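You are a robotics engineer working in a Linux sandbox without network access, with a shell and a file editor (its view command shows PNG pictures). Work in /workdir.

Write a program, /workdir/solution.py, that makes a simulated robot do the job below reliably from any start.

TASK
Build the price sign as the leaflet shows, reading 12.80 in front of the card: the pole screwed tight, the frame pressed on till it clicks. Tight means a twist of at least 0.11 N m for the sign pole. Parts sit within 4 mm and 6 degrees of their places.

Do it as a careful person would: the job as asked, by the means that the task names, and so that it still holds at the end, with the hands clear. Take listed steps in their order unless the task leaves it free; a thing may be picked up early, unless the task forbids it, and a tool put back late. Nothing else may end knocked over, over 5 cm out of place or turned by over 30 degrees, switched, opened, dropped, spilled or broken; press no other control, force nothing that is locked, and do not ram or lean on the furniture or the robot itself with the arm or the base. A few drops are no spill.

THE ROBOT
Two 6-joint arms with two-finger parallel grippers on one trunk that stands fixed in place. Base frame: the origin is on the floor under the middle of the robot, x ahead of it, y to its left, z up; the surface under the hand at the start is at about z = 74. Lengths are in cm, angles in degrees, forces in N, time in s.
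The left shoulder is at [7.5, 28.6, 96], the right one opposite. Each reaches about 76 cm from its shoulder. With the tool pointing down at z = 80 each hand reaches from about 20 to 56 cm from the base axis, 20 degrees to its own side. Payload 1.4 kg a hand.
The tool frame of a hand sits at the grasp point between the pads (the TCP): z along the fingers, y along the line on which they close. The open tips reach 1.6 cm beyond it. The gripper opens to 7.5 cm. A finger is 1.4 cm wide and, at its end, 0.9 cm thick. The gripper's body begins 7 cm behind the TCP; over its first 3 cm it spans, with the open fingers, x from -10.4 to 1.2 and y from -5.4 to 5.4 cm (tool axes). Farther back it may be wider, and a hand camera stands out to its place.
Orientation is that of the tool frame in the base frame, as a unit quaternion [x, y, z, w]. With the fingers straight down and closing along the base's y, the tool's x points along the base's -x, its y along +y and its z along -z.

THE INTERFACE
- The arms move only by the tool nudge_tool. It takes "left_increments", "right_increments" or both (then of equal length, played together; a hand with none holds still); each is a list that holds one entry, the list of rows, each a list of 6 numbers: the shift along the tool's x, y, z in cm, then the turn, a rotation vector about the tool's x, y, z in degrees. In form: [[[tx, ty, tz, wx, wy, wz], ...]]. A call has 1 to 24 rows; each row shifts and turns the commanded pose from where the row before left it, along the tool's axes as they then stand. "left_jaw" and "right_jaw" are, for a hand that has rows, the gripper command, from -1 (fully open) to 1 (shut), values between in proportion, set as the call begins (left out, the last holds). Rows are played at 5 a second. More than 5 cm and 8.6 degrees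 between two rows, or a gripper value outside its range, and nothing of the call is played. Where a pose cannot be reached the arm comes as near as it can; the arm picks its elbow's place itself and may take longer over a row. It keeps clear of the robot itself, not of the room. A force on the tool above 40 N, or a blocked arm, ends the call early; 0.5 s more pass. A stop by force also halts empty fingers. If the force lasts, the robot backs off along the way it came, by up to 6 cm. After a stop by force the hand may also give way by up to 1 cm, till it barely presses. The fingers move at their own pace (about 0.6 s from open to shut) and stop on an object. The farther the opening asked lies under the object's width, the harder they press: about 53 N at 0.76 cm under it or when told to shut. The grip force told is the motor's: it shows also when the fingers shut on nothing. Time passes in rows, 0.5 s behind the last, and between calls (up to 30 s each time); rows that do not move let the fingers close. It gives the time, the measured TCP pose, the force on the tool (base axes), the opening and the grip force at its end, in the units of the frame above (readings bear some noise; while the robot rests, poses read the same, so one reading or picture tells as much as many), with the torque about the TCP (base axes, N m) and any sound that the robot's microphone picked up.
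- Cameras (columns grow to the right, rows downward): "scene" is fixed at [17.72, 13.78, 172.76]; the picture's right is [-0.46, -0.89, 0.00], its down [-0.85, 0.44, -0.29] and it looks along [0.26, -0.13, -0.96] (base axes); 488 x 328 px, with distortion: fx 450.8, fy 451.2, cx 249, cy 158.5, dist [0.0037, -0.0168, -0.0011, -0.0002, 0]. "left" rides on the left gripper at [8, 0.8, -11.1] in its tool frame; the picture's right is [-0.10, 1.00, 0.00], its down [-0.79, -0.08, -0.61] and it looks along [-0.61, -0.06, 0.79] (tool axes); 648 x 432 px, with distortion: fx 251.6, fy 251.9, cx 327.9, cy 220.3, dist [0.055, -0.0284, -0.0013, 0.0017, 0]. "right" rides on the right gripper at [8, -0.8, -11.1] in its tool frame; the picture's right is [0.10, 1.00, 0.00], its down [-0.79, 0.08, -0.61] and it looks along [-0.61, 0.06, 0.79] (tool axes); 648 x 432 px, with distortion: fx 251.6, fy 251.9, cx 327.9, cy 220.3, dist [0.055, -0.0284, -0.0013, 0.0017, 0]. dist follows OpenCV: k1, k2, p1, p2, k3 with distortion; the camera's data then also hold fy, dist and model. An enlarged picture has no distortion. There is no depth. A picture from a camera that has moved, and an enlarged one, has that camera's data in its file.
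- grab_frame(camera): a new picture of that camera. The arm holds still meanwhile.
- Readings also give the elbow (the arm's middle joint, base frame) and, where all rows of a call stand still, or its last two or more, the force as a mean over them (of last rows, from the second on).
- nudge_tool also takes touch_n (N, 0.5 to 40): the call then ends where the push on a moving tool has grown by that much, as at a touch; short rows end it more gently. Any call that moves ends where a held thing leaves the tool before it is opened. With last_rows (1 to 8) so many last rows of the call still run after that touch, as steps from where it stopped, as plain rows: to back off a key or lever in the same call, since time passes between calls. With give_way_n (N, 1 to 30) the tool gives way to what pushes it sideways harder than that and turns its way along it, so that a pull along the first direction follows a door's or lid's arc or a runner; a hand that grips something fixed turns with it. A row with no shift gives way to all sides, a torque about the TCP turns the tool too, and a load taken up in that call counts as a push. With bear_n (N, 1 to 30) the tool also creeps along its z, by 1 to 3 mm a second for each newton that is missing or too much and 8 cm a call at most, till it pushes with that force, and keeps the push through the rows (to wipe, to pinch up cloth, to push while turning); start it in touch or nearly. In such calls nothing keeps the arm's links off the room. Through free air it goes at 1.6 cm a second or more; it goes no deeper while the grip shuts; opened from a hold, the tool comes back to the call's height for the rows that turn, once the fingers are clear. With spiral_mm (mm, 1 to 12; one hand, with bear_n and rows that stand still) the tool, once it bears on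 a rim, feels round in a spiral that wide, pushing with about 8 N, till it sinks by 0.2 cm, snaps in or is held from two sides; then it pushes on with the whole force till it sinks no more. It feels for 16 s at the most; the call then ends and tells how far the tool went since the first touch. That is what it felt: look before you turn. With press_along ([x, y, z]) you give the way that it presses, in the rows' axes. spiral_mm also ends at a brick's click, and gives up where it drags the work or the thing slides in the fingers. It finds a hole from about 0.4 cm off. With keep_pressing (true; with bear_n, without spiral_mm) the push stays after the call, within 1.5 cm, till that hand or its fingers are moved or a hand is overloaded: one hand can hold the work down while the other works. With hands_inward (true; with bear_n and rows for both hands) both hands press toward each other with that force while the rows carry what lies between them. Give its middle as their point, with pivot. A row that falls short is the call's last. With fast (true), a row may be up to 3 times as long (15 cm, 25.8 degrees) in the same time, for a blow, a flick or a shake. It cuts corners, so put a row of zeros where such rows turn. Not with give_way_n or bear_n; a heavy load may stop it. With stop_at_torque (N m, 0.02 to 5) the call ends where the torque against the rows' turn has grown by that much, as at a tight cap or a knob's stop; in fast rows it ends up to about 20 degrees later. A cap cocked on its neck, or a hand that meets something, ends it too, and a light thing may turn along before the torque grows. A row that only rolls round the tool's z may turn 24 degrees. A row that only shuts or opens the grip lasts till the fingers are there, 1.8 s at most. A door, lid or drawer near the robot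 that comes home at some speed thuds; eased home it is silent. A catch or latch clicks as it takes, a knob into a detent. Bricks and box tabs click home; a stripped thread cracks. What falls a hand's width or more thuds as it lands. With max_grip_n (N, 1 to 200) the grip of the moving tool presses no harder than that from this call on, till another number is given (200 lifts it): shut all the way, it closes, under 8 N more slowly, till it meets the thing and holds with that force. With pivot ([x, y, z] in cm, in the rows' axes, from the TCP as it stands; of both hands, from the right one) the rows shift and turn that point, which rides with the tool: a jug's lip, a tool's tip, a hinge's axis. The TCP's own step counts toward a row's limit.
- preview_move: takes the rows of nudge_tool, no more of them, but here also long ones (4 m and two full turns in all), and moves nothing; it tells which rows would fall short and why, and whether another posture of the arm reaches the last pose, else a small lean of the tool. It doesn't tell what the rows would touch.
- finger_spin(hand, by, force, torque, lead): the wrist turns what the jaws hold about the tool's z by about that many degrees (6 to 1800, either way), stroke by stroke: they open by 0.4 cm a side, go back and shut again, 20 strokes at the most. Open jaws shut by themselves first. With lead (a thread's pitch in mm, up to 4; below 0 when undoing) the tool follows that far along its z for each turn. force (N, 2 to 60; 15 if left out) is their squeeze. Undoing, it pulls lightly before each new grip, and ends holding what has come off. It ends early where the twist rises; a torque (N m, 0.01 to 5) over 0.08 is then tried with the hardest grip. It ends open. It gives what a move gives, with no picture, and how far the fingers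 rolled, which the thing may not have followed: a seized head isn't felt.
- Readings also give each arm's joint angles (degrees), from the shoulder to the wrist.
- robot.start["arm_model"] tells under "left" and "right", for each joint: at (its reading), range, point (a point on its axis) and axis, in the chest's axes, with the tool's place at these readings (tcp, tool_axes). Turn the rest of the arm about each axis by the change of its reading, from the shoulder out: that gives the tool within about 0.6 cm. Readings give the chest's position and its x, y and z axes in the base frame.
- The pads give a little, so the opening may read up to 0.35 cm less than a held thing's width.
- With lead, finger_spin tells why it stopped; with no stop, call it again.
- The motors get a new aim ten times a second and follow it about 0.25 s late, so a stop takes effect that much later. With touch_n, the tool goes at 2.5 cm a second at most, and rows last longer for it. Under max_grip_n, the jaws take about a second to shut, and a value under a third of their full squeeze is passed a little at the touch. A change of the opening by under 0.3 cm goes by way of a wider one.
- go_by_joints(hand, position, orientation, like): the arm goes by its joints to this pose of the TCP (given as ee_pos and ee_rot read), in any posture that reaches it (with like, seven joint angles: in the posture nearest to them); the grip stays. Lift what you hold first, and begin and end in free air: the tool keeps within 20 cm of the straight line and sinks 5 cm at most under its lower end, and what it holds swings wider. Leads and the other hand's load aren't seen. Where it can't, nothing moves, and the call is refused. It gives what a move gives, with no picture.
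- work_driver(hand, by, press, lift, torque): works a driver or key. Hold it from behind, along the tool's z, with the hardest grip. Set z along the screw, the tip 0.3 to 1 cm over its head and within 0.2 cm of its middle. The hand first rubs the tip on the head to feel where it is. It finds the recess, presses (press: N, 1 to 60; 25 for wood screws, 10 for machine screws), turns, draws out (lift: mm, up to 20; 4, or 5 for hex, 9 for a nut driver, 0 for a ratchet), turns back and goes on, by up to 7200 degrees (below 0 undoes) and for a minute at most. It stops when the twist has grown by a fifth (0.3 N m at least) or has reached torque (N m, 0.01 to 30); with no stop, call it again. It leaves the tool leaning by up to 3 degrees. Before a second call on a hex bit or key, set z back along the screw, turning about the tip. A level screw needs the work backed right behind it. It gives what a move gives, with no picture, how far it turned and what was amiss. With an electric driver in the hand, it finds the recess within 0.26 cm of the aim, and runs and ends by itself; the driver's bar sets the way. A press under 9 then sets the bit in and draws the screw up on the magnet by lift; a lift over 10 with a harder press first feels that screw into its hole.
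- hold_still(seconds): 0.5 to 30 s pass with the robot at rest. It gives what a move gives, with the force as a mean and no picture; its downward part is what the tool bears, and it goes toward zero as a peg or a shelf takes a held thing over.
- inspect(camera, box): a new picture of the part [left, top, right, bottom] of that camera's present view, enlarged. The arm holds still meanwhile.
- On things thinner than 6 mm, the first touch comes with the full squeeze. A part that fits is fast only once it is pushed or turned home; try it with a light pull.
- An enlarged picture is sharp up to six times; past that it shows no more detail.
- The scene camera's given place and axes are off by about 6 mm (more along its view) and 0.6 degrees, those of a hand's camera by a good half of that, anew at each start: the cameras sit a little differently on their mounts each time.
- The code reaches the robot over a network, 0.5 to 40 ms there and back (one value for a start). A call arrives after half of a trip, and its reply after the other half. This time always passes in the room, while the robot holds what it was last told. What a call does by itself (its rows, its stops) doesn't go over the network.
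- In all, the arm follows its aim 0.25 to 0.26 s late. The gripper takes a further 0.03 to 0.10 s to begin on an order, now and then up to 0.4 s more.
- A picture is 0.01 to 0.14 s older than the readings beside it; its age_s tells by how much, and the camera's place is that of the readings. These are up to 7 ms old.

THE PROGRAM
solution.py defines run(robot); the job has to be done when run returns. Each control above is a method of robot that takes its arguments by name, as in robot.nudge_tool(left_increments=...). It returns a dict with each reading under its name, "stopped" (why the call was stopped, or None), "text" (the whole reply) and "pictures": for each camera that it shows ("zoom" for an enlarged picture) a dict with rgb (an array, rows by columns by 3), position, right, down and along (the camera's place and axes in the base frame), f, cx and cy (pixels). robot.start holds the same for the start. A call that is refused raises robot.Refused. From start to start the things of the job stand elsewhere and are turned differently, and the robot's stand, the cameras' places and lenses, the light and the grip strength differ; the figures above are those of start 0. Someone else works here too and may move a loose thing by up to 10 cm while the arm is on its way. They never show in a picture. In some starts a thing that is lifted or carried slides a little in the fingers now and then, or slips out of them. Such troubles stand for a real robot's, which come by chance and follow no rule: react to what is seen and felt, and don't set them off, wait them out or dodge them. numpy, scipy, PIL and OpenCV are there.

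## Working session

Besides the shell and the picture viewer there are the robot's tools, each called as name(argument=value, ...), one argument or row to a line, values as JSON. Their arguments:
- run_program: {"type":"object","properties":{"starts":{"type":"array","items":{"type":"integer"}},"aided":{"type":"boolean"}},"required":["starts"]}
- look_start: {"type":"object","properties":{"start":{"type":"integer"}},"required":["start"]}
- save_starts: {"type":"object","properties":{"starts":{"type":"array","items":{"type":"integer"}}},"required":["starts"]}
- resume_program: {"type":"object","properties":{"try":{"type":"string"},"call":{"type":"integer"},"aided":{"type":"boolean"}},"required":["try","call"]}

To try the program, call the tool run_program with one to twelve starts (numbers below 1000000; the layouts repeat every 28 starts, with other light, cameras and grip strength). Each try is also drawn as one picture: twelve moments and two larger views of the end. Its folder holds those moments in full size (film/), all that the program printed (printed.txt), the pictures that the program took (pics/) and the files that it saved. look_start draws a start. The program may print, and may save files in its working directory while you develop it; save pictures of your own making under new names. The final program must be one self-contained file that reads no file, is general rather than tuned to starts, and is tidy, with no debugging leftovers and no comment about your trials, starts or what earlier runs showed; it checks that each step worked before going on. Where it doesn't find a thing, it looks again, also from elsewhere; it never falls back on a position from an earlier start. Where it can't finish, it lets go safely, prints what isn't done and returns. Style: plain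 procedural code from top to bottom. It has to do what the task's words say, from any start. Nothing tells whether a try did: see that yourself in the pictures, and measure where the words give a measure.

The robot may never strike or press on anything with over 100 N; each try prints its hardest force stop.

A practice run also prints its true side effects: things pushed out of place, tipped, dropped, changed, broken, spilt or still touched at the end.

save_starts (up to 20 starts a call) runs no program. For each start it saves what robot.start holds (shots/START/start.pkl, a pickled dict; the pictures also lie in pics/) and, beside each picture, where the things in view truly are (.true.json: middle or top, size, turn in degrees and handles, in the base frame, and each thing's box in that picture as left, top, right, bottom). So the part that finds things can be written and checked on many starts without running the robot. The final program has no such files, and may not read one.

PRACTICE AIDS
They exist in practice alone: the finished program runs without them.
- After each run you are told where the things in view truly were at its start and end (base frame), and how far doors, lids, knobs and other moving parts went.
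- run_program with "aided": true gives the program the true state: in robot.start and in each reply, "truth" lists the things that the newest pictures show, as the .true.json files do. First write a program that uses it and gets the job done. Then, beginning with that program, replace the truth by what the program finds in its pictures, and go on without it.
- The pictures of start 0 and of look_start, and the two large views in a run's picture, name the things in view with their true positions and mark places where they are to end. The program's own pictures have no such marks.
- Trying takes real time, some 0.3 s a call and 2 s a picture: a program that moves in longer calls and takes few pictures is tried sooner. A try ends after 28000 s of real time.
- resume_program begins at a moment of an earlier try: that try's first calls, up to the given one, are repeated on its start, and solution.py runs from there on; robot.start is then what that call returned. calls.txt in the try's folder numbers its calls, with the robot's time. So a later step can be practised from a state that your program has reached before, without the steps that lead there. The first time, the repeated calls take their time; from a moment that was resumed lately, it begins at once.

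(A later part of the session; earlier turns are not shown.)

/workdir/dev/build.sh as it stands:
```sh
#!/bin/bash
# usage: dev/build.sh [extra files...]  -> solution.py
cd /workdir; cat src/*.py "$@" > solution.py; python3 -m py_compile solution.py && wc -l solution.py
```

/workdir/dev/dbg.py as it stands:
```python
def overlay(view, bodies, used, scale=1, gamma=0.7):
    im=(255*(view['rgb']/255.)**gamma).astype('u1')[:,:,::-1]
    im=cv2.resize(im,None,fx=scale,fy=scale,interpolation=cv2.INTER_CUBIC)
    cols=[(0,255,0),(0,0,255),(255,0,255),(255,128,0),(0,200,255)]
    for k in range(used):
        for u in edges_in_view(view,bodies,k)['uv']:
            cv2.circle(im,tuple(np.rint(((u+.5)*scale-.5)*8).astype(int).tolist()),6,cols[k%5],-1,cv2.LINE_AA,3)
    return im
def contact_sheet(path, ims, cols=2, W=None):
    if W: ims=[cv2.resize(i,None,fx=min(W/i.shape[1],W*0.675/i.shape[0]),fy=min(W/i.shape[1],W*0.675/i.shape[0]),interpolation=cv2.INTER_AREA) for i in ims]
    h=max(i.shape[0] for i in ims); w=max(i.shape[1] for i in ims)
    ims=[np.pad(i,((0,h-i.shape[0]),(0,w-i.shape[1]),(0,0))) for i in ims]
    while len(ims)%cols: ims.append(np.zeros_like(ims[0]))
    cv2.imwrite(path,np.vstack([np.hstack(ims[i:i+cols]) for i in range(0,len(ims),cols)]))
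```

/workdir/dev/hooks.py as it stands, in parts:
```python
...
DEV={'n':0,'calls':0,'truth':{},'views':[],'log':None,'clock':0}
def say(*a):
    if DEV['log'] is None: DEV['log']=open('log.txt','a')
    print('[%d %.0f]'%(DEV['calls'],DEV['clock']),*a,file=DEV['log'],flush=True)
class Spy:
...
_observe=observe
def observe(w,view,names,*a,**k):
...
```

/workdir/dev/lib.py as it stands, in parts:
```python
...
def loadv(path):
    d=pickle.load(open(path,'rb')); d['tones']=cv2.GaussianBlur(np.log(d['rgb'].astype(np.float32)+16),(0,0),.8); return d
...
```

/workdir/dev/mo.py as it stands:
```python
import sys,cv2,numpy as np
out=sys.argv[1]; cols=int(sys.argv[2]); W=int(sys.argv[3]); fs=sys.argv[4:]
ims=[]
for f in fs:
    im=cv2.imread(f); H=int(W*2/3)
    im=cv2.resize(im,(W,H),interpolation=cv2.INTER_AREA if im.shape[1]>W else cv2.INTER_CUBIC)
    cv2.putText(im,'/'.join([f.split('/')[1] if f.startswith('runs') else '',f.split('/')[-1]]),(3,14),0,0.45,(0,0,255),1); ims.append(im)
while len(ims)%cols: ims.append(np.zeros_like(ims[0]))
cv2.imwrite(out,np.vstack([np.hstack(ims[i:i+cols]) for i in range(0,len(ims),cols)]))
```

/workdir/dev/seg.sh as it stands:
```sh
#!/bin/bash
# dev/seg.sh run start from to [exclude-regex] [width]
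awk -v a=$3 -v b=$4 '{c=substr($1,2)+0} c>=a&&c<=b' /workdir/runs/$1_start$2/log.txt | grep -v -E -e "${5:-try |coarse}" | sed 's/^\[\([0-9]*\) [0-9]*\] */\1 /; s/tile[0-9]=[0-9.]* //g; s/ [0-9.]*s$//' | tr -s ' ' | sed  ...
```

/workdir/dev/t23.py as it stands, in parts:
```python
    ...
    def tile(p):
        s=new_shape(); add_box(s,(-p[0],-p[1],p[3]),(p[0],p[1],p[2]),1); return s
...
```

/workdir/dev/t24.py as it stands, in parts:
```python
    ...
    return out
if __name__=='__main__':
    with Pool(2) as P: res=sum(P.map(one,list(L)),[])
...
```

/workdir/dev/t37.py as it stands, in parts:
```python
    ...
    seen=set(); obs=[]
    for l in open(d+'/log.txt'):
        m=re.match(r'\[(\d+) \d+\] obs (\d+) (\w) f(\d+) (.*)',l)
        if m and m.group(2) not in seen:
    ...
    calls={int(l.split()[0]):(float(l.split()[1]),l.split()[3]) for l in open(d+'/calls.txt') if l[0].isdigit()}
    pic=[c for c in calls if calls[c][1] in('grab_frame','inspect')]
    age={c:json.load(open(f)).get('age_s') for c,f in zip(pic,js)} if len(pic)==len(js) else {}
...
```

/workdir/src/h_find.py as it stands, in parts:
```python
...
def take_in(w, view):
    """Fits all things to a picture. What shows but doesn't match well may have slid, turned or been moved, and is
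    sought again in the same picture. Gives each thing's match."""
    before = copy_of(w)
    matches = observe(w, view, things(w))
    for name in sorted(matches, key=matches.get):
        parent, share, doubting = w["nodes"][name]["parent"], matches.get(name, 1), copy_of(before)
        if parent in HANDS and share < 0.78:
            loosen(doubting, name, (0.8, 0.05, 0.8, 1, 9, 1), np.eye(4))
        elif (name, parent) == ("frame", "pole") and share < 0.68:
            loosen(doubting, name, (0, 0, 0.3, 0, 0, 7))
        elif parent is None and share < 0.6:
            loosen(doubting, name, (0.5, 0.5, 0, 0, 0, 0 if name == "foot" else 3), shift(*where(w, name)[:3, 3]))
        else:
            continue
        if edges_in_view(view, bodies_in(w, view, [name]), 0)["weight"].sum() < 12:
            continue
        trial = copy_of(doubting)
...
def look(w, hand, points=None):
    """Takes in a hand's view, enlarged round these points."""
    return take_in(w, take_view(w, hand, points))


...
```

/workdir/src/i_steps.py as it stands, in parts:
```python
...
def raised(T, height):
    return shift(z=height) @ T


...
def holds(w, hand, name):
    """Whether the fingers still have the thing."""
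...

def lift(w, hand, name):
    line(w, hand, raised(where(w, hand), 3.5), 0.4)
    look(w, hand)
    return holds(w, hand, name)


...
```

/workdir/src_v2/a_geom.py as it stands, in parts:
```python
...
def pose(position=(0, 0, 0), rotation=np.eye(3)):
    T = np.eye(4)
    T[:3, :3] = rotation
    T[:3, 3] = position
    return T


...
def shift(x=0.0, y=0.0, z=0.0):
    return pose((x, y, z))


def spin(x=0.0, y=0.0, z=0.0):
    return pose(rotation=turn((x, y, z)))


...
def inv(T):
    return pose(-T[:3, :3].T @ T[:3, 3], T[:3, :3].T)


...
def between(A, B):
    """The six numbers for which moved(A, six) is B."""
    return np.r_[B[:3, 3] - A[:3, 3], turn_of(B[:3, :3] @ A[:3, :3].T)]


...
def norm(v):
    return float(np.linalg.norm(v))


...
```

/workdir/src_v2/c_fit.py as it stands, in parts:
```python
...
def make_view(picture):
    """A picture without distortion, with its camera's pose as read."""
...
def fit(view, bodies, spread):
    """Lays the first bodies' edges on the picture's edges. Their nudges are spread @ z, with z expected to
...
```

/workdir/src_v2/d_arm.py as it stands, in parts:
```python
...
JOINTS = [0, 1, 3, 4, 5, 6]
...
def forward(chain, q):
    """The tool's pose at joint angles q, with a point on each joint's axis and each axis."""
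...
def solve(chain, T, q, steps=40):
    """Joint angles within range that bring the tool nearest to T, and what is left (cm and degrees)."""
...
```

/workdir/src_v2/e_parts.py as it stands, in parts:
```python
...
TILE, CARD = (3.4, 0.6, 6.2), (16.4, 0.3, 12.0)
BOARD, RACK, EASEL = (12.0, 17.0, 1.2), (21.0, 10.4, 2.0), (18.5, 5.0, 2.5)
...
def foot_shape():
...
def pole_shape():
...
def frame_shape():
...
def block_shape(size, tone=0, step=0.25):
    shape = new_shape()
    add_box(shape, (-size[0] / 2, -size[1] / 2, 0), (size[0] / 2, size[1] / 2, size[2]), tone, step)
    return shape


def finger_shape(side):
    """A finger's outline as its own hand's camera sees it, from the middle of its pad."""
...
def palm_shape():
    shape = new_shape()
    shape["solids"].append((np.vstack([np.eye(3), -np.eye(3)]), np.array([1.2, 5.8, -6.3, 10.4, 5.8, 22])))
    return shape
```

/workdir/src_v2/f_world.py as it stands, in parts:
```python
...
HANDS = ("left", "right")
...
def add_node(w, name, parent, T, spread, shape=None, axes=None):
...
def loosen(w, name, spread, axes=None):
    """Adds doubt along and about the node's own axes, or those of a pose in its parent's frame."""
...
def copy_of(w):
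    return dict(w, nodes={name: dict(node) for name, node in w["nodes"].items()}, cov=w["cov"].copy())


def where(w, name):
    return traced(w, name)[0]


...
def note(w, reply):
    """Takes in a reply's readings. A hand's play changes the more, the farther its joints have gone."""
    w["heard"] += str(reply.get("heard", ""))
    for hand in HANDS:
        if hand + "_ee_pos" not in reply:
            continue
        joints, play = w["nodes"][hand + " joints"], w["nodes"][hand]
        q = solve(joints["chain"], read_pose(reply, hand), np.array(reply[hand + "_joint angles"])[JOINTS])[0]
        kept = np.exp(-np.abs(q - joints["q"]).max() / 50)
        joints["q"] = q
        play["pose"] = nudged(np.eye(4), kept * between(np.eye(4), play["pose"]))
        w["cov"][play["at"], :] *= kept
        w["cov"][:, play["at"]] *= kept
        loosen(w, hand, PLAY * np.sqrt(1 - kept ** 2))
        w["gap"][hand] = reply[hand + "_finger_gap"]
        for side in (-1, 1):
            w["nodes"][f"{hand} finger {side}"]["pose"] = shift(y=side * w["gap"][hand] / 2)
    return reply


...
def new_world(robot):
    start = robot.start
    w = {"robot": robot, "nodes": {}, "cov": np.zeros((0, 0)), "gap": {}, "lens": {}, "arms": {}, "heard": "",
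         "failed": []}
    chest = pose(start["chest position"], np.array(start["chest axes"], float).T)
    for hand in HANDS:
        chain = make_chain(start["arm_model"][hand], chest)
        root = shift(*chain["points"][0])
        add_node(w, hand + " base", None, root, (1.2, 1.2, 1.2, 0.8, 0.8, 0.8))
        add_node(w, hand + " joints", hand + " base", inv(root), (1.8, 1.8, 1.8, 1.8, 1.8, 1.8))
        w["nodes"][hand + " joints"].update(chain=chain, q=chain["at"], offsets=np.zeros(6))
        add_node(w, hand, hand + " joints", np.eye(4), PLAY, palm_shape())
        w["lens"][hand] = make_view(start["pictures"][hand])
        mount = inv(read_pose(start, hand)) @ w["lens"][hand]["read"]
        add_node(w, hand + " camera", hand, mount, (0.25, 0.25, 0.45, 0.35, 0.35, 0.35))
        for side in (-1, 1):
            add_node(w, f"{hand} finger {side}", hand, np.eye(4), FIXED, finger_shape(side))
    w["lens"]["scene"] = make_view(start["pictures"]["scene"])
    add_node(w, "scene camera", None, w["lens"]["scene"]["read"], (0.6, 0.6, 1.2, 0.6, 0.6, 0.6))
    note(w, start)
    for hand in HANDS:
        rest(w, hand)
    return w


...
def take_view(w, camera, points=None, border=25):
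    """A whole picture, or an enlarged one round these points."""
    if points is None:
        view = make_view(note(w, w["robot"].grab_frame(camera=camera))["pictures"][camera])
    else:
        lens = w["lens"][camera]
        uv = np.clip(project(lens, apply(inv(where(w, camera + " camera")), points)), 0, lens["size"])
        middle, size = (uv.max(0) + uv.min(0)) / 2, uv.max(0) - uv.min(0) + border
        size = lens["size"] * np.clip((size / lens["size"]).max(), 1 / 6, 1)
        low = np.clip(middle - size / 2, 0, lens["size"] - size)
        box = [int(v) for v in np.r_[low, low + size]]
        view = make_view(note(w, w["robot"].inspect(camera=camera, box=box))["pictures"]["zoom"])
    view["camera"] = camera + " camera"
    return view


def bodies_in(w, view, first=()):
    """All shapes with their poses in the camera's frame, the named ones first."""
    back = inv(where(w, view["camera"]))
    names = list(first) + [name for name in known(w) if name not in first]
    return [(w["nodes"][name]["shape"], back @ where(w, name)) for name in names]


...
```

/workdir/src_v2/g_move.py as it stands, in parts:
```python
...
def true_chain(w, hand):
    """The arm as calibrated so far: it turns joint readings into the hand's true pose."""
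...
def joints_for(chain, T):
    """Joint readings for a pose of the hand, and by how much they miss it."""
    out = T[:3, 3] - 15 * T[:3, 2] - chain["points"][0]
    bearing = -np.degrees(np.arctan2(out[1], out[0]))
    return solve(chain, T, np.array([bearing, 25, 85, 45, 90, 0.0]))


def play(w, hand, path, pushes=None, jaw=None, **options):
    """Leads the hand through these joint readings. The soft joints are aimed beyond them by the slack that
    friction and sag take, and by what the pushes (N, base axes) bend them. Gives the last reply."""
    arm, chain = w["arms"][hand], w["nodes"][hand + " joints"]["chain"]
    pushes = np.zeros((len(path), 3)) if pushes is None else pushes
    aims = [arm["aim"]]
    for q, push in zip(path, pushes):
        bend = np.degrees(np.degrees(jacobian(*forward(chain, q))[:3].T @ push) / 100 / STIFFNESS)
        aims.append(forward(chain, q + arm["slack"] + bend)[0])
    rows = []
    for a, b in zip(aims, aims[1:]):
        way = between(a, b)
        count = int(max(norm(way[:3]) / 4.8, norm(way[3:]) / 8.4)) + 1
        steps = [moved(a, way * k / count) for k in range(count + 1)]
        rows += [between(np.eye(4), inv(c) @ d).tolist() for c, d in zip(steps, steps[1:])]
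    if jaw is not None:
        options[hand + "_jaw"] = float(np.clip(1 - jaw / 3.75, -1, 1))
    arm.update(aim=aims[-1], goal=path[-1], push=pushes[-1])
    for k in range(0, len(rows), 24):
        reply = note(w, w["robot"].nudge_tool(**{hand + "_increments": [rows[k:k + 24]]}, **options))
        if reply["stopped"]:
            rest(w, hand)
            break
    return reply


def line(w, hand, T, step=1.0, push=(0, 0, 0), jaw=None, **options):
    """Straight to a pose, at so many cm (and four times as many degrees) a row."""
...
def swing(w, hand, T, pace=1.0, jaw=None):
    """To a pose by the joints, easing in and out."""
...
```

```bash
cd /workdir; cat > dev/t38.py <<'E'
import sys; sys.path.insert(0,'/workdir/dev')
import lib; from lib import *
class R: pass
r=R(); r.start=pickle.load(open('/workdir/shots/7/start.pkl','rb')); w=new_world(r)
def q_of(run,call):
    f=[g for g in glob.glob('/workdir/runs/%s/pics/%03d_*.json'%(run,call)) if 'true' not in g][0]; j=json.load(open(f))
    C=pose(j['position'],np.c_[j['right'],j['down'],j['along']]); u,_,v=np.linalg.svd(C[:3,:3]); C[:3,:3]=u@v
    T=C@inv(w['nodes']['left camera']['pose']); q,m=joints_for(w['nodes']['left joints']['chain'],T); return T,q,m
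print(w['nodes']['left joints']['chain']['range'].T)
for run,calls in (('027_start46',(6,8,10,12,14,16,18,20,37,43,48,50,167,169,179,183,186)),('027_start40',(150,154,160,164,171)),('026_start46',(167,169,172))):
    for c in calls:
        try: T,q,m=q_of(run,c); print(run[-9:],c,T[:3,3].round(0),q.round(0),'%.2f'%m)
        except IndexError: pass
E
python3 dev/t38.py; dev/seg.sh 027 40 162 172 'coarse|try|REFIT' 120; dev/seg.sh 027 46 165 186 'coarse|try|REFIT' 120
```

```text
[[-148.  -88.    2.  -88.    2. -118.]
 [ 173.  118.  175.   88.  178.  118.]]
7_start46 6 [38.  8. 96.] [34. 26. 77. 67. 90.  0.] 0.00
7_start46 8 [47. 14. 91.] [ 23.  36.  71.  62. 105.  44.] 0.00
7_start46 16 [55. 32. 91.] [-2. 49. 50. 65. 91. -1.] 0.00
162 FIND AGAIN frame frame
164 obs 43 l f252 foot=.12 board=.09 pole=.06 easel=.01 card=.33
166 obs 44 l f252 frame=.16 easel=.84 card=.60
168 obs 45 l f252 frame=.13 easel=.86 card=.60
171 obs 46 l f252 frame=.17 board=.77
167 obs 43 l f252 foot=.86 frame=.84 board=.95 pole=.68 rack=.94
167 STEP screw_pole True
167 pick frame [. . 3.9] [. . -1.]
169 obs 44 l f252 frame=.06 board=.09
175 obs 45 l f300 frame=.24 board=.33
175 in place frame ['0.06 .06', '0.78 .78']
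176 down frame 2.5 [-1.37 .41 -2.73 -.27 3.06 6.04]
177 FIND AGAIN frame frame
179 obs 46 l f252 board=.35 rack=.14 easel=.07 card=.18
181 obs 47 l f252 frame=.16 board=.14 rack=.94 easel=.85 card=.77
183 obs 48 l f252 frame=.31 board=.09 rack=.30 easel=.23 card=.17
186 obs 49 l f252 frame=.83 board=.07
186 MOVED board [-5.35 1.24 .03 .05 -.04 -177.68]
186 obs 49 l f252 frame=.82 board=.90
186 STEP start_frame False
186 pick frame [. . 3.9] [.34 . -.94]
```

```bash
cd /workdir; cat > dev/t38.py <<'E'
import sys; sys.path.insert(0,'/workdir/dev')
import lib; from lib import *
class R: pass
r=R(); r.start=pickle.load(open('/workdir/shots/7/start.pkl','rb')); w=new_world(r)
def q_of(run,n):
    f=[g for g in sorted(glob.glob('/workdir/runs/%s/pics/*.json'%run)) if 'true' not in g and '/000_' not in g][n-1]; j=json.load(open(f))
    C=pose(j['position'],np.c_[j['right'],j['down'],j['along']]); u,_,v=np.linalg.svd(C[:3,:3]); C[:3,:3]=u@v
    T=C@inv(w['nodes']['left camera']['pose']); q,m=joints_for(w['nodes']['left joints']['chain'],T)
    V=pickle.load(open('/workdir/runs/%s/v%03d.pkl'%(run,n),'rb'))
    return T,q,m,between(np.eye(4),inv(C)@V['cam']),V['camera'][0],np.mean(list(V['match'].values()))
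for run,calls in (('027_start46',(3,4,5,6,7,8,9,18,19,20,21,43,44,46,47,48,49)),('027_start40',(39,40,41,42,43,44,45,46))):
    for c in calls:
        T,q,m,e,cam,mm=q_of(run,c); print(run[-2:],c,cam,T[:3,3].round(0),q.round(0),'%.1f'%m,e.round(1),'%.2f'%mm)
E
python3 dev/t38.py | tr -s ' '; python3 dev/mo.py /tmp/a.png 3 430 runs/027_start40/o04{3,4}.jpg runs/027_start46/o04{6,7,8,9}.jpg
```

```text
46 3 l [38. 8. 96.] [34. 26. 77. 67. 90. 0.] 0.0 [-0.1 0.1 0.1 0.1 0. -0.3] nan
46 4 l [47. 14. 91.] [ 23. 36. 71. 62. 105. 44.] 0.0 [ 0.9 -0.4 -0.5 -2.6 -0.7 -3.6] 0.87
46 5 l [52. 35. 94.] [-6. 39. 59. 65. 91. -0.] 0.0 [ 1.4 -0.7 -0.6 -4.6 0.7 -2. ] 0.86
46 6 l [55. 32. 94.] [-2. 48. 46. 70. 92. -1.] 0.0 [ 1.5 -1. -0.8 -4.7 0.2 -1.7] 0.81
46 7 l [55. 32. 91.] [-2. 49. 50. 65. 91. -1.] 0.0 [ 1.6 -0.9 -0.6 -4.7 0. -1.5] 0.85
46 8 l [55. 32. 91.] [-2. 49. 50. 65. 91. -1.] 0.0 [ -9.6 1.9 0.8 -2.6 33. -24.4] 0.79
46 9 l [55. 28. 92.] [ 4. 54. 39. 77. 106. 44.] 0.0 [ 18.6 4. -0.3 4.6 -29. 17.3] 0.88
46 18 l [41. -4. 95.] [43. 66. 9. 88. 98. 52.] 5.0 [ 24.8 -0.3 19. -2.6 -20. 16.5] 0.83
46 19 l [53. 16. 83.] [17. 62. 45. 65. 91. -1.] 0.0 [ 0.4 -1.8 -0.5 -4.3 0.3 -1.3] 0.81
46 20 l [53. 16. 82.] [17. 62. 46. 64. 92. -1.] 0.0 [ 0.4 -0.3 -14. -12.5 1. -1.9] 0.29
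46 21 l [46. 18. 93.] [17. 28. 80. 57. 92. -0.] 0.0 [-10.2 2.6 6. -3.3 32.6 -24.6] 0.81
46 43 l [36. 20. 84.] [ 11. 22. 113. 50. 91. 87.] 0.0 [ 7.7 14.6 6. -4.5 -85.7 104.4] 0.80
46 44 l [36. 21. 89.] [ 22. 24. 97. 63. 91. -39.] 0.0 [ 30.7 -7.5 10. -2.5 -37.2 41.7] 0.07
46 46 l [57. 32. 77.] [ 2. 79. 26. 85. 92. -115.] 0.0 [-19.6 19.7 3.5 -15.9 93.1 -77.2] 0.19
46 47 l [50. 32. 92.] [-2. 39. 66. 64. 91. -1.] 0.0 [ 3.2 0.3 -1.6 -7. 1.6 -3.1] 0.57
46 48 l [51. 34. 94.] [-4. 38. 62. 66. 91. -1.] 0.0 [ 1.8 -1.4 2.4 4.7 -1.1 -1.9] 0.22
46 49 l [52. 34. 91.] [-4. 53. 44. 78. 91. -1.] 0.0 [-10. -3.4 -1. -12. 31.6 -26.3] 0.86
40 39 l [34. 5. 84.] [34. 33. 95. 56. 88. 91.] 0.0 [ 2.6 -1.2 -0.4 -2.5 -5.1 -0.8] 0.85
40 40 l [34. 5. 84.] [34. 34. 95. 57. 88. 91.] 0.0 [ 8.1 11.7 4.1 -6.7 -83.2 107.9] 0.81
40 41 l [34. 5. 88.] [ 44. 39. 76. 71. 88. -34.] 0.0 [ 14.9 3.5 7.8 -9.2 94.2 -124.4] 0.45
40 42 l [54. 15. 82.] [12. 66. 39. 79. 88. 93.] 0.0 [ 2.3 -0.1 0.1 -2.4 -4.2 -1.5] 0.51
40 43 l [55. 15. 82.] [12. 71. 28. 84. 88. 94.] 0.0 [ 22.7 11.6 0.3 -20.2 -73.2 67.3] 0.12
40 44 l [46. 17. 93.] [17. 30. 77. 59. 88. 2.] 0.0 [ 0.6 0.4 4.1 -16. 1. 3.5] 0.53
40 45 l [53. 16. 93.] [16. 36. 70. 49. 88. 2.] 0.0 [-0.1 -3.1 1.6 -5.1 0.1 3.1] 0.53
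40 46 l [54. 15. 89.] [16. 41. 70. 45. 88. 2.] 0.0 [-13.9 0.5 0.6 -4.1 36.4 -13.4] 0.47
numpy/_core/fromnumeric.py:3860: RuntimeWarning: Mean of empty slice.
  return _methods._mean(a, axis=axis, dtype=dtype,
numpy/_core/_methods.py:144: RuntimeWarning: invalid value encountered in scalar divide
  ret = ret.dtype.type(ret / rcount)
```

View /tmp/a.png

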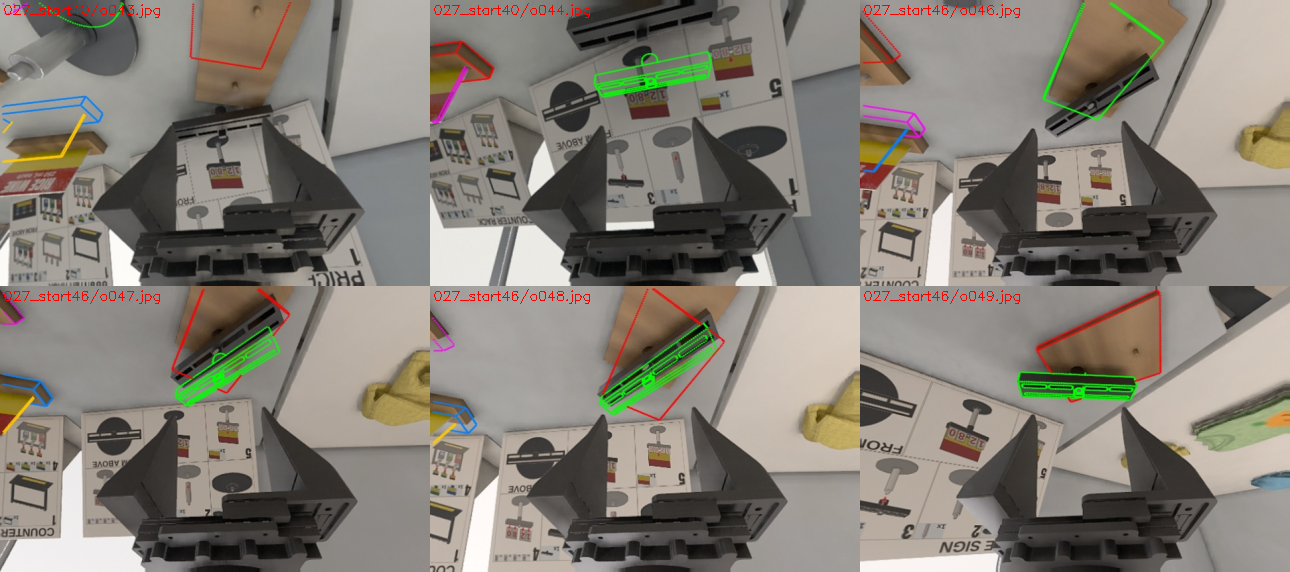

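```bash
cd /workdir; ls runs/027_start46/pics | grep json | sed -n 1,28p | tr '\n' ' '; echo; grep -E "grab|inspect" runs/027_start46/calls.txt | head -24 | awk '{printf "%s:%s ",$1,substr($4,1,1)}'; echo; for n in 19 20 21; do python3 -c "
import pickle,numpy as np
V=pickle.load(open('runs/027_start46/v%03d.pkl'%$n,'rb')); print(V['cam'][:3,3].round(2),V['cam'][:3,2].round(3))"; done; for f in $(ls runs/027_start46/pics/*.json | sed -n 22,26p); do echo $f $(python3 -c "
import json;j=json.load(open('$f'));print(j['position'],j['along'],j.get('age_s'))"); done
```

```text
000_left.json 000_right.json 000_scene.json 001_zoom.json 002_zoom.json 006_left.json 008_left.json 011_left.json 013_left.json 016_left.json 017_zoom.json 019_left.json 022_left.json 024_left.json 028_right.json 031_right.json 033_right.json 036_right.json 038_right.json 041_right.json 042_zoom.json 046_left.json 053_zoom.json 059_left.json 062_left.json 065_left.json 067_zoom.json 070_left.json 
1:i 2:i 5:g 7:g 9:g 11:g 13:g 14:i 16:g 18:g 20:g 23:g 25:g 27:g 29:g 31:g 33:g 34:i 37:g 43:i 48:g 50:g 52:g 54:i 
[43.21 20.47 91.44] [ 0.712 -0.271 -0.648]
[ 35.03  23.05 101.7 ] [ 0.795 -0.291 -0.533]
[37.95 10.17 99.75] [ 0.802  0.282 -0.527]
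runs/027_start46/pics/046_left.json [44.56, 19.47, 92.4] [0.663, -0.2552, -0.7038] 0.042
runs/027_start46/pics/053_zoom.json [44.42, 19.08, 92.06] [0.6655, -0.2496, -0.7034] 0.037
runs/027_start46/pics/059_left.json [35.89, 21.93, 101.85] [0.752, -0.2714, -0.6007] 0.024
runs/027_start46/pics/062_left.json [39.03, 9.05, 99.79] [0.7706, 0.2995, -0.5626] 0.039
runs/027_start46/pics/065_left.json [44.55, 19.26, 92.5] [0.6668, -0.2497, -0.7022] 0.044
```

```bash
cd /workdir; cat > dev/t39.py <<'E'
import sys,re; sys.path.insert(0,'/workdir/dev')
import lib; from lib import *
class R: pass
r=R(); r.start=pickle.load(open('/workdir/shots/7/start.pkl','rb')); w=new_world(r)
SH={'foot':foot_shape(),'frame':frame_shape(),'pole':pole_shape(),'board':block_shape(BOARD),'rack':block_shape(RACK),'easel':block_shape(EASEL),'card':block_shape(CARD)}
def table(run):
    d='/workdir/runs/'+run; js=[f for f in sorted(glob.glob(d+'/pics/*.json')) if 'true' not in f and '/000_' not in f]
    pic=[int(l.split()[0]) for l in open(d+'/calls.txt') if l[0].isdigit() and l.split()[3] in('grab_frame','inspect')]; out={}
    for l in open(d+'/log.txt'):
        m=re.match(r'\[(\d+) \d+\] obs (\d+)',l)
        if m and int(m.group(2)) not in out: out[int(m.group(2))]=json.load(open(js[pic.index(int(m.group(1)))]))
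    return out
def vision(run,n,wide=1):
    v=loadv('/workdir/runs/%s/v%03d.pkl'%(run,n)); best=(0,None)
    for pitch in ((0,-3,3,-6,6,-9,9) if wide else (0,)):
        x={'nodes':{},'cov':np.zeros((0,0))}
        add_node(x,'cam',None,v['cam']@spin(x=pitch),(1,1,1,1.5,1.5,1.5)); v['camera']='cam'
        for k,T in v['poses'].items():
            if k in SH or k.startswith('tile'): add_node(x,k,None,v['cam']@T,(.05,.05,.02,.1,.1,.3),SH.get(k,block_shape(TILE)))
        m=observe(x,v,[k for k in x['nodes'] if k in v['match']],0); s=np.mean(list(m.values()))
        if s>best[0]: best=(s,where(x,'cam'))
    return v,best
if __name__=='__main__':
  for run,obs in (('027_start46',(9,18,20,21,43,46,47,48)),('027_start40',(40,41,43,44))):
    J=table(run)
    for n in obs:
        j=J[n]; C=pose(j['position'],np.c_[j['right'],j['down'],j['along']]); u,_,vt=np.linalg.svd(C[:3,:3]); C[:3,:3]=u@vt
        q=joints_for(w['nodes']['left joints']['chain'],C@inv(w['nodes']['left camera']['pose']))[0]
        v,(s,T)=vision(run,n); print(run[-2:],n,q.round(0),j['age_s'],'model',between(np.eye(4),inv(C)@v['cam']).round(1),'seen',between(np.eye(4),inv(C)@T).round(1),'%.2f'%s)
E
python3 dev/t39.py | tr -s ' '
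```

```text
46 9 [-7. 41. 55. 79. 92. -0.] 0.042 model [ 1.7 -1.1 -0.3 -4.7 -0.1 -1.8] seen [ 1.7 -0.9 -0.2 -4.5 -0. -1.6] 0.88
46 18 [17. 62. 45. 65. 91. -1.] 0.042 model [ 0.8 -1.6 -0.8 -4.5 -0.1 -1.9] seen [ 0.8 -1.6 -0.8 -4.5 -0.1 -1.9] 0.83
46 20 [17. 28. 80. 57. 92. -0.] 0.024 model [ 0.7 -0.9 -0.9 -4.7 0.1 -1.8] seen [ 0.4 -1.7 -1. -3. 0. -1.6] 0.74
46 21 [ 23. 43. 58. 68. 106. 44.] 0.039 model [ 1.4 -0.5 -0.5 -2.5 -1.4 -4.1] seen [ 1.5 -0.7 -0.4 -2.8 -1.6 -4.1] 0.85
46 43 [ 22. 24. 97. 63. 91. -39.] 0.044 model [-0.9 -1.8 -0.4 -4.2 2.5 0. ] seen [-0.9 -1.8 -0.4 -4.3 2.6 0. ] 0.73
46 46 [-2. 39. 66. 64. 91. -1.] 0.049 model [ 1.6 -1.1 -0.6 -4.8 0. -1.8] seen [ 3. -0.9 -1.7 0.4 -0.9 -1. ] 0.71
46 47 [-4. 38. 62. 66. 91. -1.] 0.05 model [ 1.8 -1.1 -0.6 -4.5 -0.2 -1.8] seen [ 2.9 1.7 -1.1 -2.8 -0.8 0.6] 0.63
46 48 [-4. 53. 44. 78. 91. -1.] 0.052 model [ 1.8 -1.5 -0.4 -4.3 -0.3 -1.7] seen [ 2.1 -0.9 -0.5 -5.9 -0.2 -2. ] 0.70
40 40 [ 44. 39. 76. 71. 88. -34.] 0.072 model [-2.5 -0.3 0.6 -2.9 2.7 5.1] seen [-2.5 -0.4 0.6 -3.1 2.7 5. ] 0.71
40 41 [12. 66. 39. 79. 88. 93.] 0.077 model [ 3.2 -0.3 0. -2.4 -4.4 -0.7] seen [ 4.4 -0.4 0.4 -3. -5.9 -1.4] 0.78
40 43 [17. 30. 77. 59. 88. 2.] 0.097 model [-0.3 -1.3 -1.3 -5.6 0.4 3.2] seen [-0.1 -4.2 -2. 1.3 0. 2.6] 0.79
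40 44 [16. 36. 70. 49. 88. 2.] 0.078 model [-0.2 -0.8 -1.7 -5.1 0.1 3. ] seen [ 0.2 -2. -1.3 -6. -0.4 1.6] 0.56
```

```bash
cd /workdir; cat > dev/m10.py <<'E'

def run(robot):
    w=new_world(Spy(robot)); h='left'; ch=true_chain(w,h)
    def sample(tag):
        out=[]
        x=DEV['last']; t0=x['clock']; out.append((0,*(np.array(x['left_joint angles'])[JOINTS]-w['arms'][h]['goal'])))
        for k in range(6):
            time.sleep(0.07)
            x=w['robot'].inspect(camera='scene',box=[0,0,60,40]); out.append((x['clock']-t0,*(np.array(x['left_joint angles'])[JOINTS]-w['arms'][h]['goal'])))
        print(tag); print(np.array(out)[:,[0,2,3,4]].T.round(1)); note(w,x)
    far=forward(ch,np.array([17,56,45,68,91,-1.]))[0]; near=forward(ch,np.array([17,28,80,57,92,0.]))[0]
    for pace in (1,):
        swing(w,h,far); sample('out')
        n=DEV['clock']; swing(w,h,near,pace); print(DEV['clock']-n); sample('in')
E
dev/build.sh dev/hooks.py dev/m10.py
```

```text
1705 solution.py
```

run_program(
  starts=[46],
)

```text
start 46: the program crashed; ended at 4 s after 2 calls; force stops 0; side effects: none; picture: runs/028_start46/film.png
truly, at the start (base frame, cm): number one tile middle [48.4, -10.0, 77.6], turned -91.0 degrees; number two tile middle [41.1, -12.4, 77.6], turned -91.0 degrees; number eight tile middle [41.5, 3.2, 77.6], turned -91.0 degrees; number zero tile middle [48.6, 0.4, 77.6], turned -91.0 degrees; rice wine card middle [61.1, -11.7, 80.5], turned -108.0 degrees; sign pole middle [51.2, 36.8, 80.4], turned -119.0 degrees; number frame middle [59.5, 32.1, 78.2], turned -119.0 degrees; display hook middle [44.4, -45.9, 78.7], turned -90.0 degrees; display hook middle [44.4, -40.5, 78.7], turned -90.0 degrees; display hook middle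 [44.4, -35.1, 78.7], turned -90.0 degrees; chalk box middle [42.6, -58.5, 79.3], turned -95.0 degrees; hook holder middle [46.4, -40.5, 76.8], turned -90.0 degrees; paper clip box middle [43.6, -67.5, 78.4], turned -87.0 degrees; folded t-shirt middle [39.0, 77.0, 77.1], turned -89.0 degrees; folded t-shirt middle [40.0, 77.4, 75.0], turned -91.0 degrees; crayon box middle [44.1, -76.5, 79.7], turned -84.0 degrees
truly, at the end (base frame, cm): number one tile middle [48.4, -10.0, 77.6], turned -91.0 degrees; number two tile middle [41.1, -12.4, 77.6], turned -91.0 degrees; number eight tile middle [41.5, 3.2, 77.6], turned -91.0 degrees; number zero tile middle [48.6, 0.4, 77.6], turned -91.0 degrees; rice wine card middle [61.1, -11.7, 80.5], turned -108.0 degrees; sign pole middle [51.2, 36.8, 80.4], turned -119.0 degrees; number frame middle [59.5, 32.1, 78.2], turned -119.0 degrees; sign foot middle [53.1, 15.5, 75.6], turned -90.0 degrees; peg board middle [55.6, 34.3, 75.2], turned -119.0 degrees; number nine tile middle [48.5, -4.8, 77.6], turned -91.0 degrees; number three tile middle [41.4, -2.0, 77.6], turned -91.0 degrees; tile holder middle [44.9, -4.7, 75.0], turned -91.0 degrees; display hook middle [44.4, -45.9, 78.7], turned -90.0 degrees; display hook middle [44.4, -40.5, 78.7], turned -90.0 degrees; leaflet middle [79.0, 21.4, 87.3], turned -85.0 degrees; display hook middle [44.4, -35.1, 78.7], turned -90.0 degrees
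Traceback (most recent call last):
  File "solution.py", line 1704, in run
    swing(w,h,far); sample('out')
                    ~~~~~~^^^^^^^
  File "solution.py", line 1700, in sample
    x=w['robot'].inspect(camera='scene',box=[0,0,60,40]); out.append((x['clock']-t0,*(np.array(x['left_joint angles'])[JOINTS]-w['arms'][h]['goal'])))
                                                                      ~^^^^^^^^^
KeyError: 'clock'
```

```bash
cd /workdir; cat > dev/m10.py <<'E'

def run(robot):
    w=new_world(Spy(robot)); h='left'; ch=true_chain(w,h); raw=w['nodes']['left joints']['chain']; mount=w['nodes']['left camera']['pose']
    def sample(tag):
        x=DEV['last']; out=[(0,*(np.array(x['left_joint angles'])[JOINTS]-w['arms'][h]['goal']))]
        for k in range(7):
            x=w['robot'].inspect(camera='left',box=[0,0,60,40]); p=x['pictures']['zoom']
            T=pose(p['position'],np.c_[p['right'],p['down'],p['along']])@inv(mount)
            out.append((p['age_s']*10,*(solve(raw,T,w['arms'][h]['goal'])[0]-w['arms'][h]['goal']))); time.sleep(0.05)
        print(tag); print(np.array(out)[:,[0,2,3,4]].T.round(1)); return x
    far=forward(ch,np.array([17,56,45,68,91,-1.]))[0]; near=forward(ch,np.array([17,28,80,57,92,0.]))[0]
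    swing(w,h,far); sample('out')
    swing(w,h,near); x=sample('in'); print(list(x),x['text'][:300]); print(list(w['robot'].grab_frame(camera='left')))
E
dev/build.sh dev/hooks.py dev/m10.py
```

```text
1704 solution.py
```

run_program(
  starts=[46],
)

```text
start 46: the program ran to its end; ended at 6 s after 17 calls; force stops 0; side effects: none; picture: runs/029_start46/film.png
truly, at the start (base frame, cm): number one tile middle [48.4, -10.0, 77.6], turned -91.0 degrees; number two tile middle [41.1, -12.4, 77.6], turned -91.0 degrees; number eight tile middle [41.5, 3.2, 77.6], turned -91.0 degrees; number zero tile middle [48.6, 0.4, 77.6], turned -91.0 degrees; rice wine card middle [61.1, -11.7, 80.5], turned -108.0 degrees; sign pole middle [51.2, 36.8, 80.4], turned -119.0 degrees; number frame middle [59.5, 32.1, 78.2], turned -119.0 degrees; display hook middle [44.4, -45.9, 78.7], turned -90.0 degrees; display hook middle [44.4, -40.5, 78.7], turned -90.0 degrees; display hook middle [44.4, -35.1, 78.7], turned -90.0 degrees; chalk box middle [42.6, -58.5, 79.3], turned -95.0 degrees; hook holder middle [46.4, -40.5, 76.8], turned -90.0 degrees; paper clip box middle [43.6, -67.5, 78.4], turned -87.0 degrees; folded t-shirt middle [39.0, 77.0, 77.1], turned -89.0 degrees; folded t-shirt middle [40.0, 77.4, 75.0], turned -91.0 degrees; crayon box middle [44.1, -76.5, 79.7], turned -84.0 degrees
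truly, at the end (base frame, cm): number one tile middle [48.4, -10.0, 77.6], turned -91.0 degrees; number two tile middle [41.1, -12.4, 77.6], turned -91.0 degrees; number eight tile middle [41.5, 3.2, 77.6], turned -91.0 degrees; number zero tile middle [48.6, 0.4, 77.6], turned -91.0 degrees; rice wine card middle [61.1, -11.7, 80.5], turned -108.0 degrees; sign pole middle [51.2, 36.8, 80.4], turned -119.0 degrees; number frame middle [59.5, 32.1, 78.2], turned -119.0 degrees; sign foot middle [53.1, 15.5, 75.6], turned -90.0 degrees; number three tile middle [41.4, -2.0, 77.6], turned -91.0 degrees; display hook middle [44.4, -45.9, 78.7], turned -90.0 degrees; display hook middle [44.4, -40.5, 78.7], turned -90.0 degrees; peg board middle [55.6, 34.3, 75.2], turned -119.0 degrees; display hook middle [44.4, -35.1, 78.7], turned -90.0 degrees; chalk box middle [42.6, -58.5, 79.3], turned -95.0 degrees; number nine tile middle [48.5, -4.8, 77.6], turned -91.0 degrees; hook holder middle [46.4, -40.5, 76.8], turned -90.0 degrees
out
[[ 0.   0.3  0.3  0.4  0.4  0.4  0.4  0.5]
 [-0.8 -1.  -1.  -1.  -1.  -1.  -1.  -1. ]
 [ 1.1  1.4  1.4  1.4  1.4  1.4  1.4  1.4]
 [-0.3 -0.5 -0.5 -0.5 -0.5 -0.5 -0.5 -0.5]]
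in
[[ 0.   0.4  0.3  0.3  0.3  0.2  0.2  0.5]
 [ 0.8  0.7  0.7  0.7  0.7  0.7  0.7  0.8]
 [ 0.4  0.8  1.3  1.8  1.9  1.5  0.2 -0.1]
 [-0.8 -0.9 -0.8 -0.8 -0.8 -0.7 -0.5 -0.5]]
['stopped', 'text', '6.59 times; it has an f, cx and cy of its own', 'pictures'] 6.59 times; it has an f, cx and cy of its own
['stopped', 'text', 'taken', 'pictures']
```

```bash
cd /workdir; cat > solution.py <<'E'
import time, numpy as np
def run(robot):
    print(robot.start['text'][:0], robot.start.get('left_joint angles'), robot.start.get('clock'))
    out=[]
    for k in range(12):
        p=robot.inspect(camera='left',box=[0,0,60,40])['pictures']['zoom']
        out.append('%.1f/%.1f'%(np.degrees(np.arcsin(p['along'][2])),p['position'][2])); time.sleep(0.03)
    print(*out); x=robot.hold_still(seconds=0.5); print(x['left_joint angles'],x['clock'])
E
```

```text
(no output)
```

resume_program(
  try="027_start46",
  call=47,
)

```text
start 46: the program ran to its end; ended at 98 s after 13 calls; force stops 0; side effects: none; picture: runs/030_start46/film.png
truly, at the start (base frame, cm): number one tile middle [48.4, -10.0, 77.6], turned -91.0 degrees; number two tile middle [41.1, -12.4, 77.6], turned -91.0 degrees; number eight tile middle [41.5, 3.2, 77.6], turned -91.0 degrees; number zero tile middle [48.6, 0.4, 77.6], turned -91.0 degrees; rice wine card middle [61.1, -11.7, 80.5], turned -108.0 degrees; sign pole middle [51.2, 36.8, 80.4], turned -119.0 degrees; number frame middle [59.5, 32.1, 78.2], turned -119.0 degrees; display hook middle [44.4, -45.9, 78.7], turned -90.0 degrees; display hook middle [44.4, -40.5, 78.7], turned -90.0 degrees; display hook middle [44.4, -35.1, 78.7], turned -90.0 degrees; chalk box middle [42.6, -58.5, 79.3], turned -95.0 degrees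; hook holder middle [46.4, -40.5, 76.8], turned -90.0 degrees; paper clip box middle [43.6, -67.5, 78.4], turned -87.0 degrees; folded t-shirt middle [39.0, 77.0, 77.1], turned -89.0 degrees; folded t-shirt middle [40.0, 77.4, 75.0], turned -91.0 degrees; crayon box middle [44.1, -76.5, 79.7], turned -84.0 degrees
truly, at the end (base frame, cm): number one tile middle [48.4, -10.0, 77.6], turned -91.0 degrees; number two tile middle [41.1, -12.4, 77.6], turned -91.0 degrees; number eight tile middle [41.5, 3.2, 77.6], turned -91.0 degrees; number zero tile middle [48.6, 0.4, 77.6], turned -91.0 degrees; rice wine card middle [61.1, -11.7, 80.5], turned -108.0 degrees; sign pole middle [51.2, 36.8, 80.4], turned -119.0 degrees; number frame middle [59.5, 32.1, 78.2], turned -119.0 degrees; sign foot middle [53.1, 15.5, 75.6], turned -90.0 degrees; number five tile middle [41.2, -7.2, 77.6], turned -91.0 degrees; number three tile middle [41.4, -2.0, 77.6], turned -91.0 degrees; peg board middle [55.6, 34.3, 75.2], turned -119.0 degrees; number nine tile middle [48.5, -4.8, 77.6], turned -91.0 degrees; tile holder middle [44.9, -4.7, 75.0], turned -91.0 degrees; display hook middle [44.4, -35.1, 78.7], turned -90.0 degrees; display hook middle [44.4, -40.5, 78.7], turned -90.0 degrees; leaflet middle [79.0, 21.4, 87.3], turned -85.0 degrees
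 [17.2, 27.7, 0.0, 79.4, 57.0, 91.9, -0.4] 95.8
-36.7/101.9 -37.3/101.8 -37.6/101.6 -37.9/101.6 -37.8/101.6 -37.4/101.7 -37.3/101.8 -37.3/101.8 -37.3/101.8 -37.3/101.8 -37.3/101.8 -37.3/101.8
[17.3, 27.8, 0.0, 79.9, 57.1, 91.9, -0.4] 97.8
```

```bash
cd /workdir
python3 - <<'E'
p='src/f_world.py'; s=open(p).read()
s=s.replace('''"heard": "",
         "failed": []}''','''"heard": "",
         "failed": [], "stirred": False}''')
s=s.replace('''    """A whole picture, or an enlarged one round these points."""
''','''    """With the arms at rest, a whole picture, or an enlarged one round these points."""
    if w["stirred"]:
        note(w, w["robot"].hold_still(seconds=0.5))
        w["stirred"] = False
''')
s=s.replace('make_view(note(w, w["robot"].grab_frame(camera=camera))["pictures"][camera])','make_view(w["robot"].grab_frame(camera=camera)["pictures"][camera])')
s=s.replace('make_view(note(w, w["robot"].inspect(camera=camera, box=box))["pictures"]["zoom"])','make_view(w["robot"].inspect(camera=camera, box=box)["pictures"]["zoom"])')
s=s.replace('''        if hand + "_ee_pos" not in reply:
            continue
''','')
open(p,'w').write(s)
p='src/g_move.py'; s=open(p).read()
s=s.replace('''    arm.update(aim=aims[-1], goal=path[-1], push=pushes[-1])
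''','''    arm.update(aim=aims[-1], goal=path[-1], push=pushes[-1])
    w["stirred"] = True
''')
open(p,'w').write(s)
p='src/h_find.py'; s=open(p).read()
s=s.replace('''        if parent in HANDS and share < 0.78:
            loosen(doubting, name, (0.8, 0.05, 0.8, 1, 9, 1), np.eye(4))
        elif (name''','''        if (name''')
s=s.replace("may have slid, turned or been moved","may have been turned or moved")
open(p,'w').write(s)
p='src/i_steps.py'; s=open(p).read()
s=s.replace('''def lift(w, hand, name):
    line(w, hand, raised(where(w, hand), 3.5), 0.4)
    look(w, hand)
    return holds(w, hand, name)
''','''def measure_grip(w, hand, name, views):
    """The held thing may have slid down or swung between the pads. Tries it at several places in these views, and
    takes the one that explains most edges. Gives the share of its edges found."""
    down, best = -where(w, hand)[2, :3] * (1, 0, 1), (-np.inf, 0, w)
    for depth, angle in [(depth, angle) for depth in (0, 0.8, 1.6, 2.4) for angle in (0, -9, 9)]:
        trial = copy_of(w)
        trial["nodes"][name]["pose"] = shift(*depth * down) @ spin(y=angle) @ w["nodes"][name]["pose"]
        loosen(trial, name, (0.3, 0, 0.3, 0, 3, 0), np.eye(4))
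        for view in views:
            _observe(trial, view, [name], 0)
        shares, amounts = np.hstack([fit(view, bodies_in(trial, view, [name]), 0.01 * np.eye(6))[2:] for view in views])
        worth = (shares - 0.4 - 0.03 * bool(depth or angle)) @ amounts
        if worth > best[0]:
            best = (worth, shares @ amounts / max(amounts.sum(), 1), trial)
        if best[1] > 0.85:
            break
    say('GRIP', name, '%.2f' % best[1], between(inv(w["nodes"][name]["pose"]), inv(best[2]["nodes"][name]["pose"])))
    w.update(best[2])
    return best[1]


def lift(w, hand, name):
    line(w, hand, raised(where(w, hand), 3.5), 0.4)
    look(w, hand)
    return holds(w, hand, name)
''')
open(p,'w').write(s)
E
cat > dev/t40.py <<'E'
import sys,re; sys.path.insert(0,'/workdir/dev')
import lib; from lib import *
lib.say=lambda *a:None; lib._observe=lib.observe
SH={'foot':foot_shape(),'frame':frame_shape(),'pole':pole_shape(),'board':block_shape(BOARD),'rack':block_shape(RACK),'easel':block_shape(EASEL),'card':block_shape(CARD)}
def shp(k): return SH.get(k) or (block_shape(TILE) if k.startswith('tile') else finger_shape(int(k.split()[-1])) if 'finger' in k else palm_shape())
def world(run,n_w,n_o,name):
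    a,b=loadv('/workdir/runs/%s/v%03d.pkl'%(run,n_w)),loadv('/workdir/runs/%s/v%03d.pkl'%(run,n_o)); hand=b['camera'].split()[0]
    x={'nodes':{},'cov':np.zeros((0,0))}; P={k:b['cam']@T for k,T in b['poses'].items()}
    add_node(x,hand,None,P[hand],(.05,.05,.05,.1,.1,.1),palm_shape())
    add_node(x,b['camera'],hand,inv(P[hand])@b['cam'],(.02,.02,.02,.05,.05,.05)); add_node(x,a['camera'],None,a['cam'],(.05,.05,.05,.1,.1,.1))
    for k,T in P.items():
        if k==name: add_node(x,k,hand,inv(P[hand])@T,(.15,.03,.15,.7,1.5,.7),shp(k),np.eye(4))
        elif k!=hand: add_node(x,k,None,T,(.02,)*6,shp(k))
    return x,hand,[b,a]
def cases(pat):
    for d in sorted(glob.glob('/workdir/runs/'+pat)):
        obs=[]; name=None
        for l in open(d+'/log.txt'):
            m=re.match(r'\[(\d+) \d+\] obs (\d+)',l)
            if m: obs.append(int(m.group(2)))
            m=re.match(r'\[\d+ \d+\] pick (tile \d|\w+)',l)
            if m: name=m.group(1); new=1
            if re.match(r'\[\d+ \d+\] in place',l) and 'in place '+name not in l and new: new=0; yield d.split('/')[-1],obs[-2],obs[-1],name
if __name__=='__main__':
  rng=np.random.default_rng(1); nv=int(sys.argv[2])
  for run,nw,no,name in cases(sys.argv[1]):
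    x,hand,views=world(run,nw,no,name); views=views[:nv]; T0=x['nodes'][name]['pose']; out=[]; t=time.time()
    for k in range(3):
        y=copy_of(x); down=-where(x,hand)[2,:3]*(1,0,1); d=[0,rng.uniform(.5,1.3),rng.uniform(1.3,2.6)][k]
        y['nodes'][name]['pose']=spin(y=k*rng.uniform(-5,5))@shift(*(-d*down+bool(k)*rng.uniform(-.4,.4,3)*(1,0,1)))@T0
        m=measure_grip(y,hand,name,views); e=between(np.eye(4),inv(T0)@y['nodes'][name]['pose']); out.append('%.2f %.2f %.0f'%(m,norm(e[:3]),norm(e[3:]) if name!='pole' else norm(e[3:5])))
    print(run[-2:],name,' | '.join(out),'%.0fs'%((time.time()-t)/3),flush=True)
E
(timeout 500 python3 dev/t40.py '027_start4[235]' 2 > /tmp/o1 2>&1 & timeout 500 python3 dev/t40.py '027_start4[235]' 1 > /tmp/o2 2>&1; wait); paste /tmp/o1 /tmp/o2
```

```text
42 pole 0.71 2.92 8 | 0.44 1.40 3 | 0.53 2.45 3 3s	42 pole 0.72 2.80 9 | 0.52 1.36 3 | 0.54 1.90 1 2s
43 pole 0.75 0.02 0 | 0.75 0.11 0 | 0.74 0.18 1 3s	43 pole 0.70 0.06 0 | 0.70 0.06 0 | 0.69 0.10 1 2s
43 frame 0.81 0.02 0 | 0.81 0.03 0 | 0.81 0.04 0 4s	43 frame 0.78 0.02 0 | 0.79 0.03 0 | 0.79 0.04 0 3s
43 tile 6 0.85 0.03 0 | 0.82 0.13 1 | 0.85 0.03 0 2s	43 tile 6 0.84 0.55 8 | 0.84 0.47 8 | 0.83 0.13 3 1s
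43 tile 3 0.84 0.10 1 | 0.84 0.12 1 | 0.83 0.08 1 2s	43 tile 3 0.76 1.24 9 | 0.76 1.27 11 | 0.79 1.38 16 1s
43 tile 0 0.70 0.20 2 | 0.69 0.47 5 | 0.70 0.21 1 2s	43 tile 0 0.75 0.23 1 | 0.74 0.95 8 | 0.74 0.26 2 1s
43 tile 4 0.71 0.20 1 | 0.71 0.20 1 | 0.70 0.27 2 2s	43 tile 4 0.72 0.20 1 | 0.71 0.68 7 | 0.72 0.33 3 1s
43 card 0.86 0.04 0 | 0.86 0.02 0 | 0.86 0.15 0 1s	43 card 0.85 0.44 2 | 0.85 0.80 5 | 0.85 0.63 1 1s
45 pole 0.71 0.08 0 | 0.71 0.07 0 | 0.71 0.14 0 2s	45 pole 0.63 0.12 1 | 0.63 0.26 1 | 0.63 0.26 1 2s
45 frame 0.83 0.03 0 | 0.83 0.04 0 | 0.83 0.03 0 3s	45 frame 0.82 0.04 0 | 0.82 0.05 0 | 0.82 0.03 0 2s
45 tile 6 0.80 0.02 0 | 0.79 0.15 1 | 0.80 0.02 0 2s	45 tile 6 0.83 0.03 0 | 0.81 0.28 4 | 0.83 0.02 0 1s
45 tile 3 0.73 0.06 0 | 0.73 0.06 0 | 0.73 0.07 0 2s	45 tile 3 0.68 0.09 0 | 0.69 0.10 1 | 0.69 0.11 1 1s
45 tile 0 0.75 0.13 1 | 0.76 0.87 5 | 0.75 0.13 2 2s	45 tile 0 0.78 0.09 1 | 0.77 0.90 6 | 0.75 0.23 3 1s
45 tile 4 0.75 0.10 0 | 0.73 0.16 2 | 0.73 0.08 2 1s	45 tile 4 0.72 0.08 0 | 0.67 0.37 3 | 0.70 0.26 4 1s
45 card 0.84 0.10 0 | 0.84 0.03 0 | 0.83 0.16 1 2s	45 card 0.88 0.08 0 | 0.85 0.86 0 | 0.87 0.53 1 0s
```

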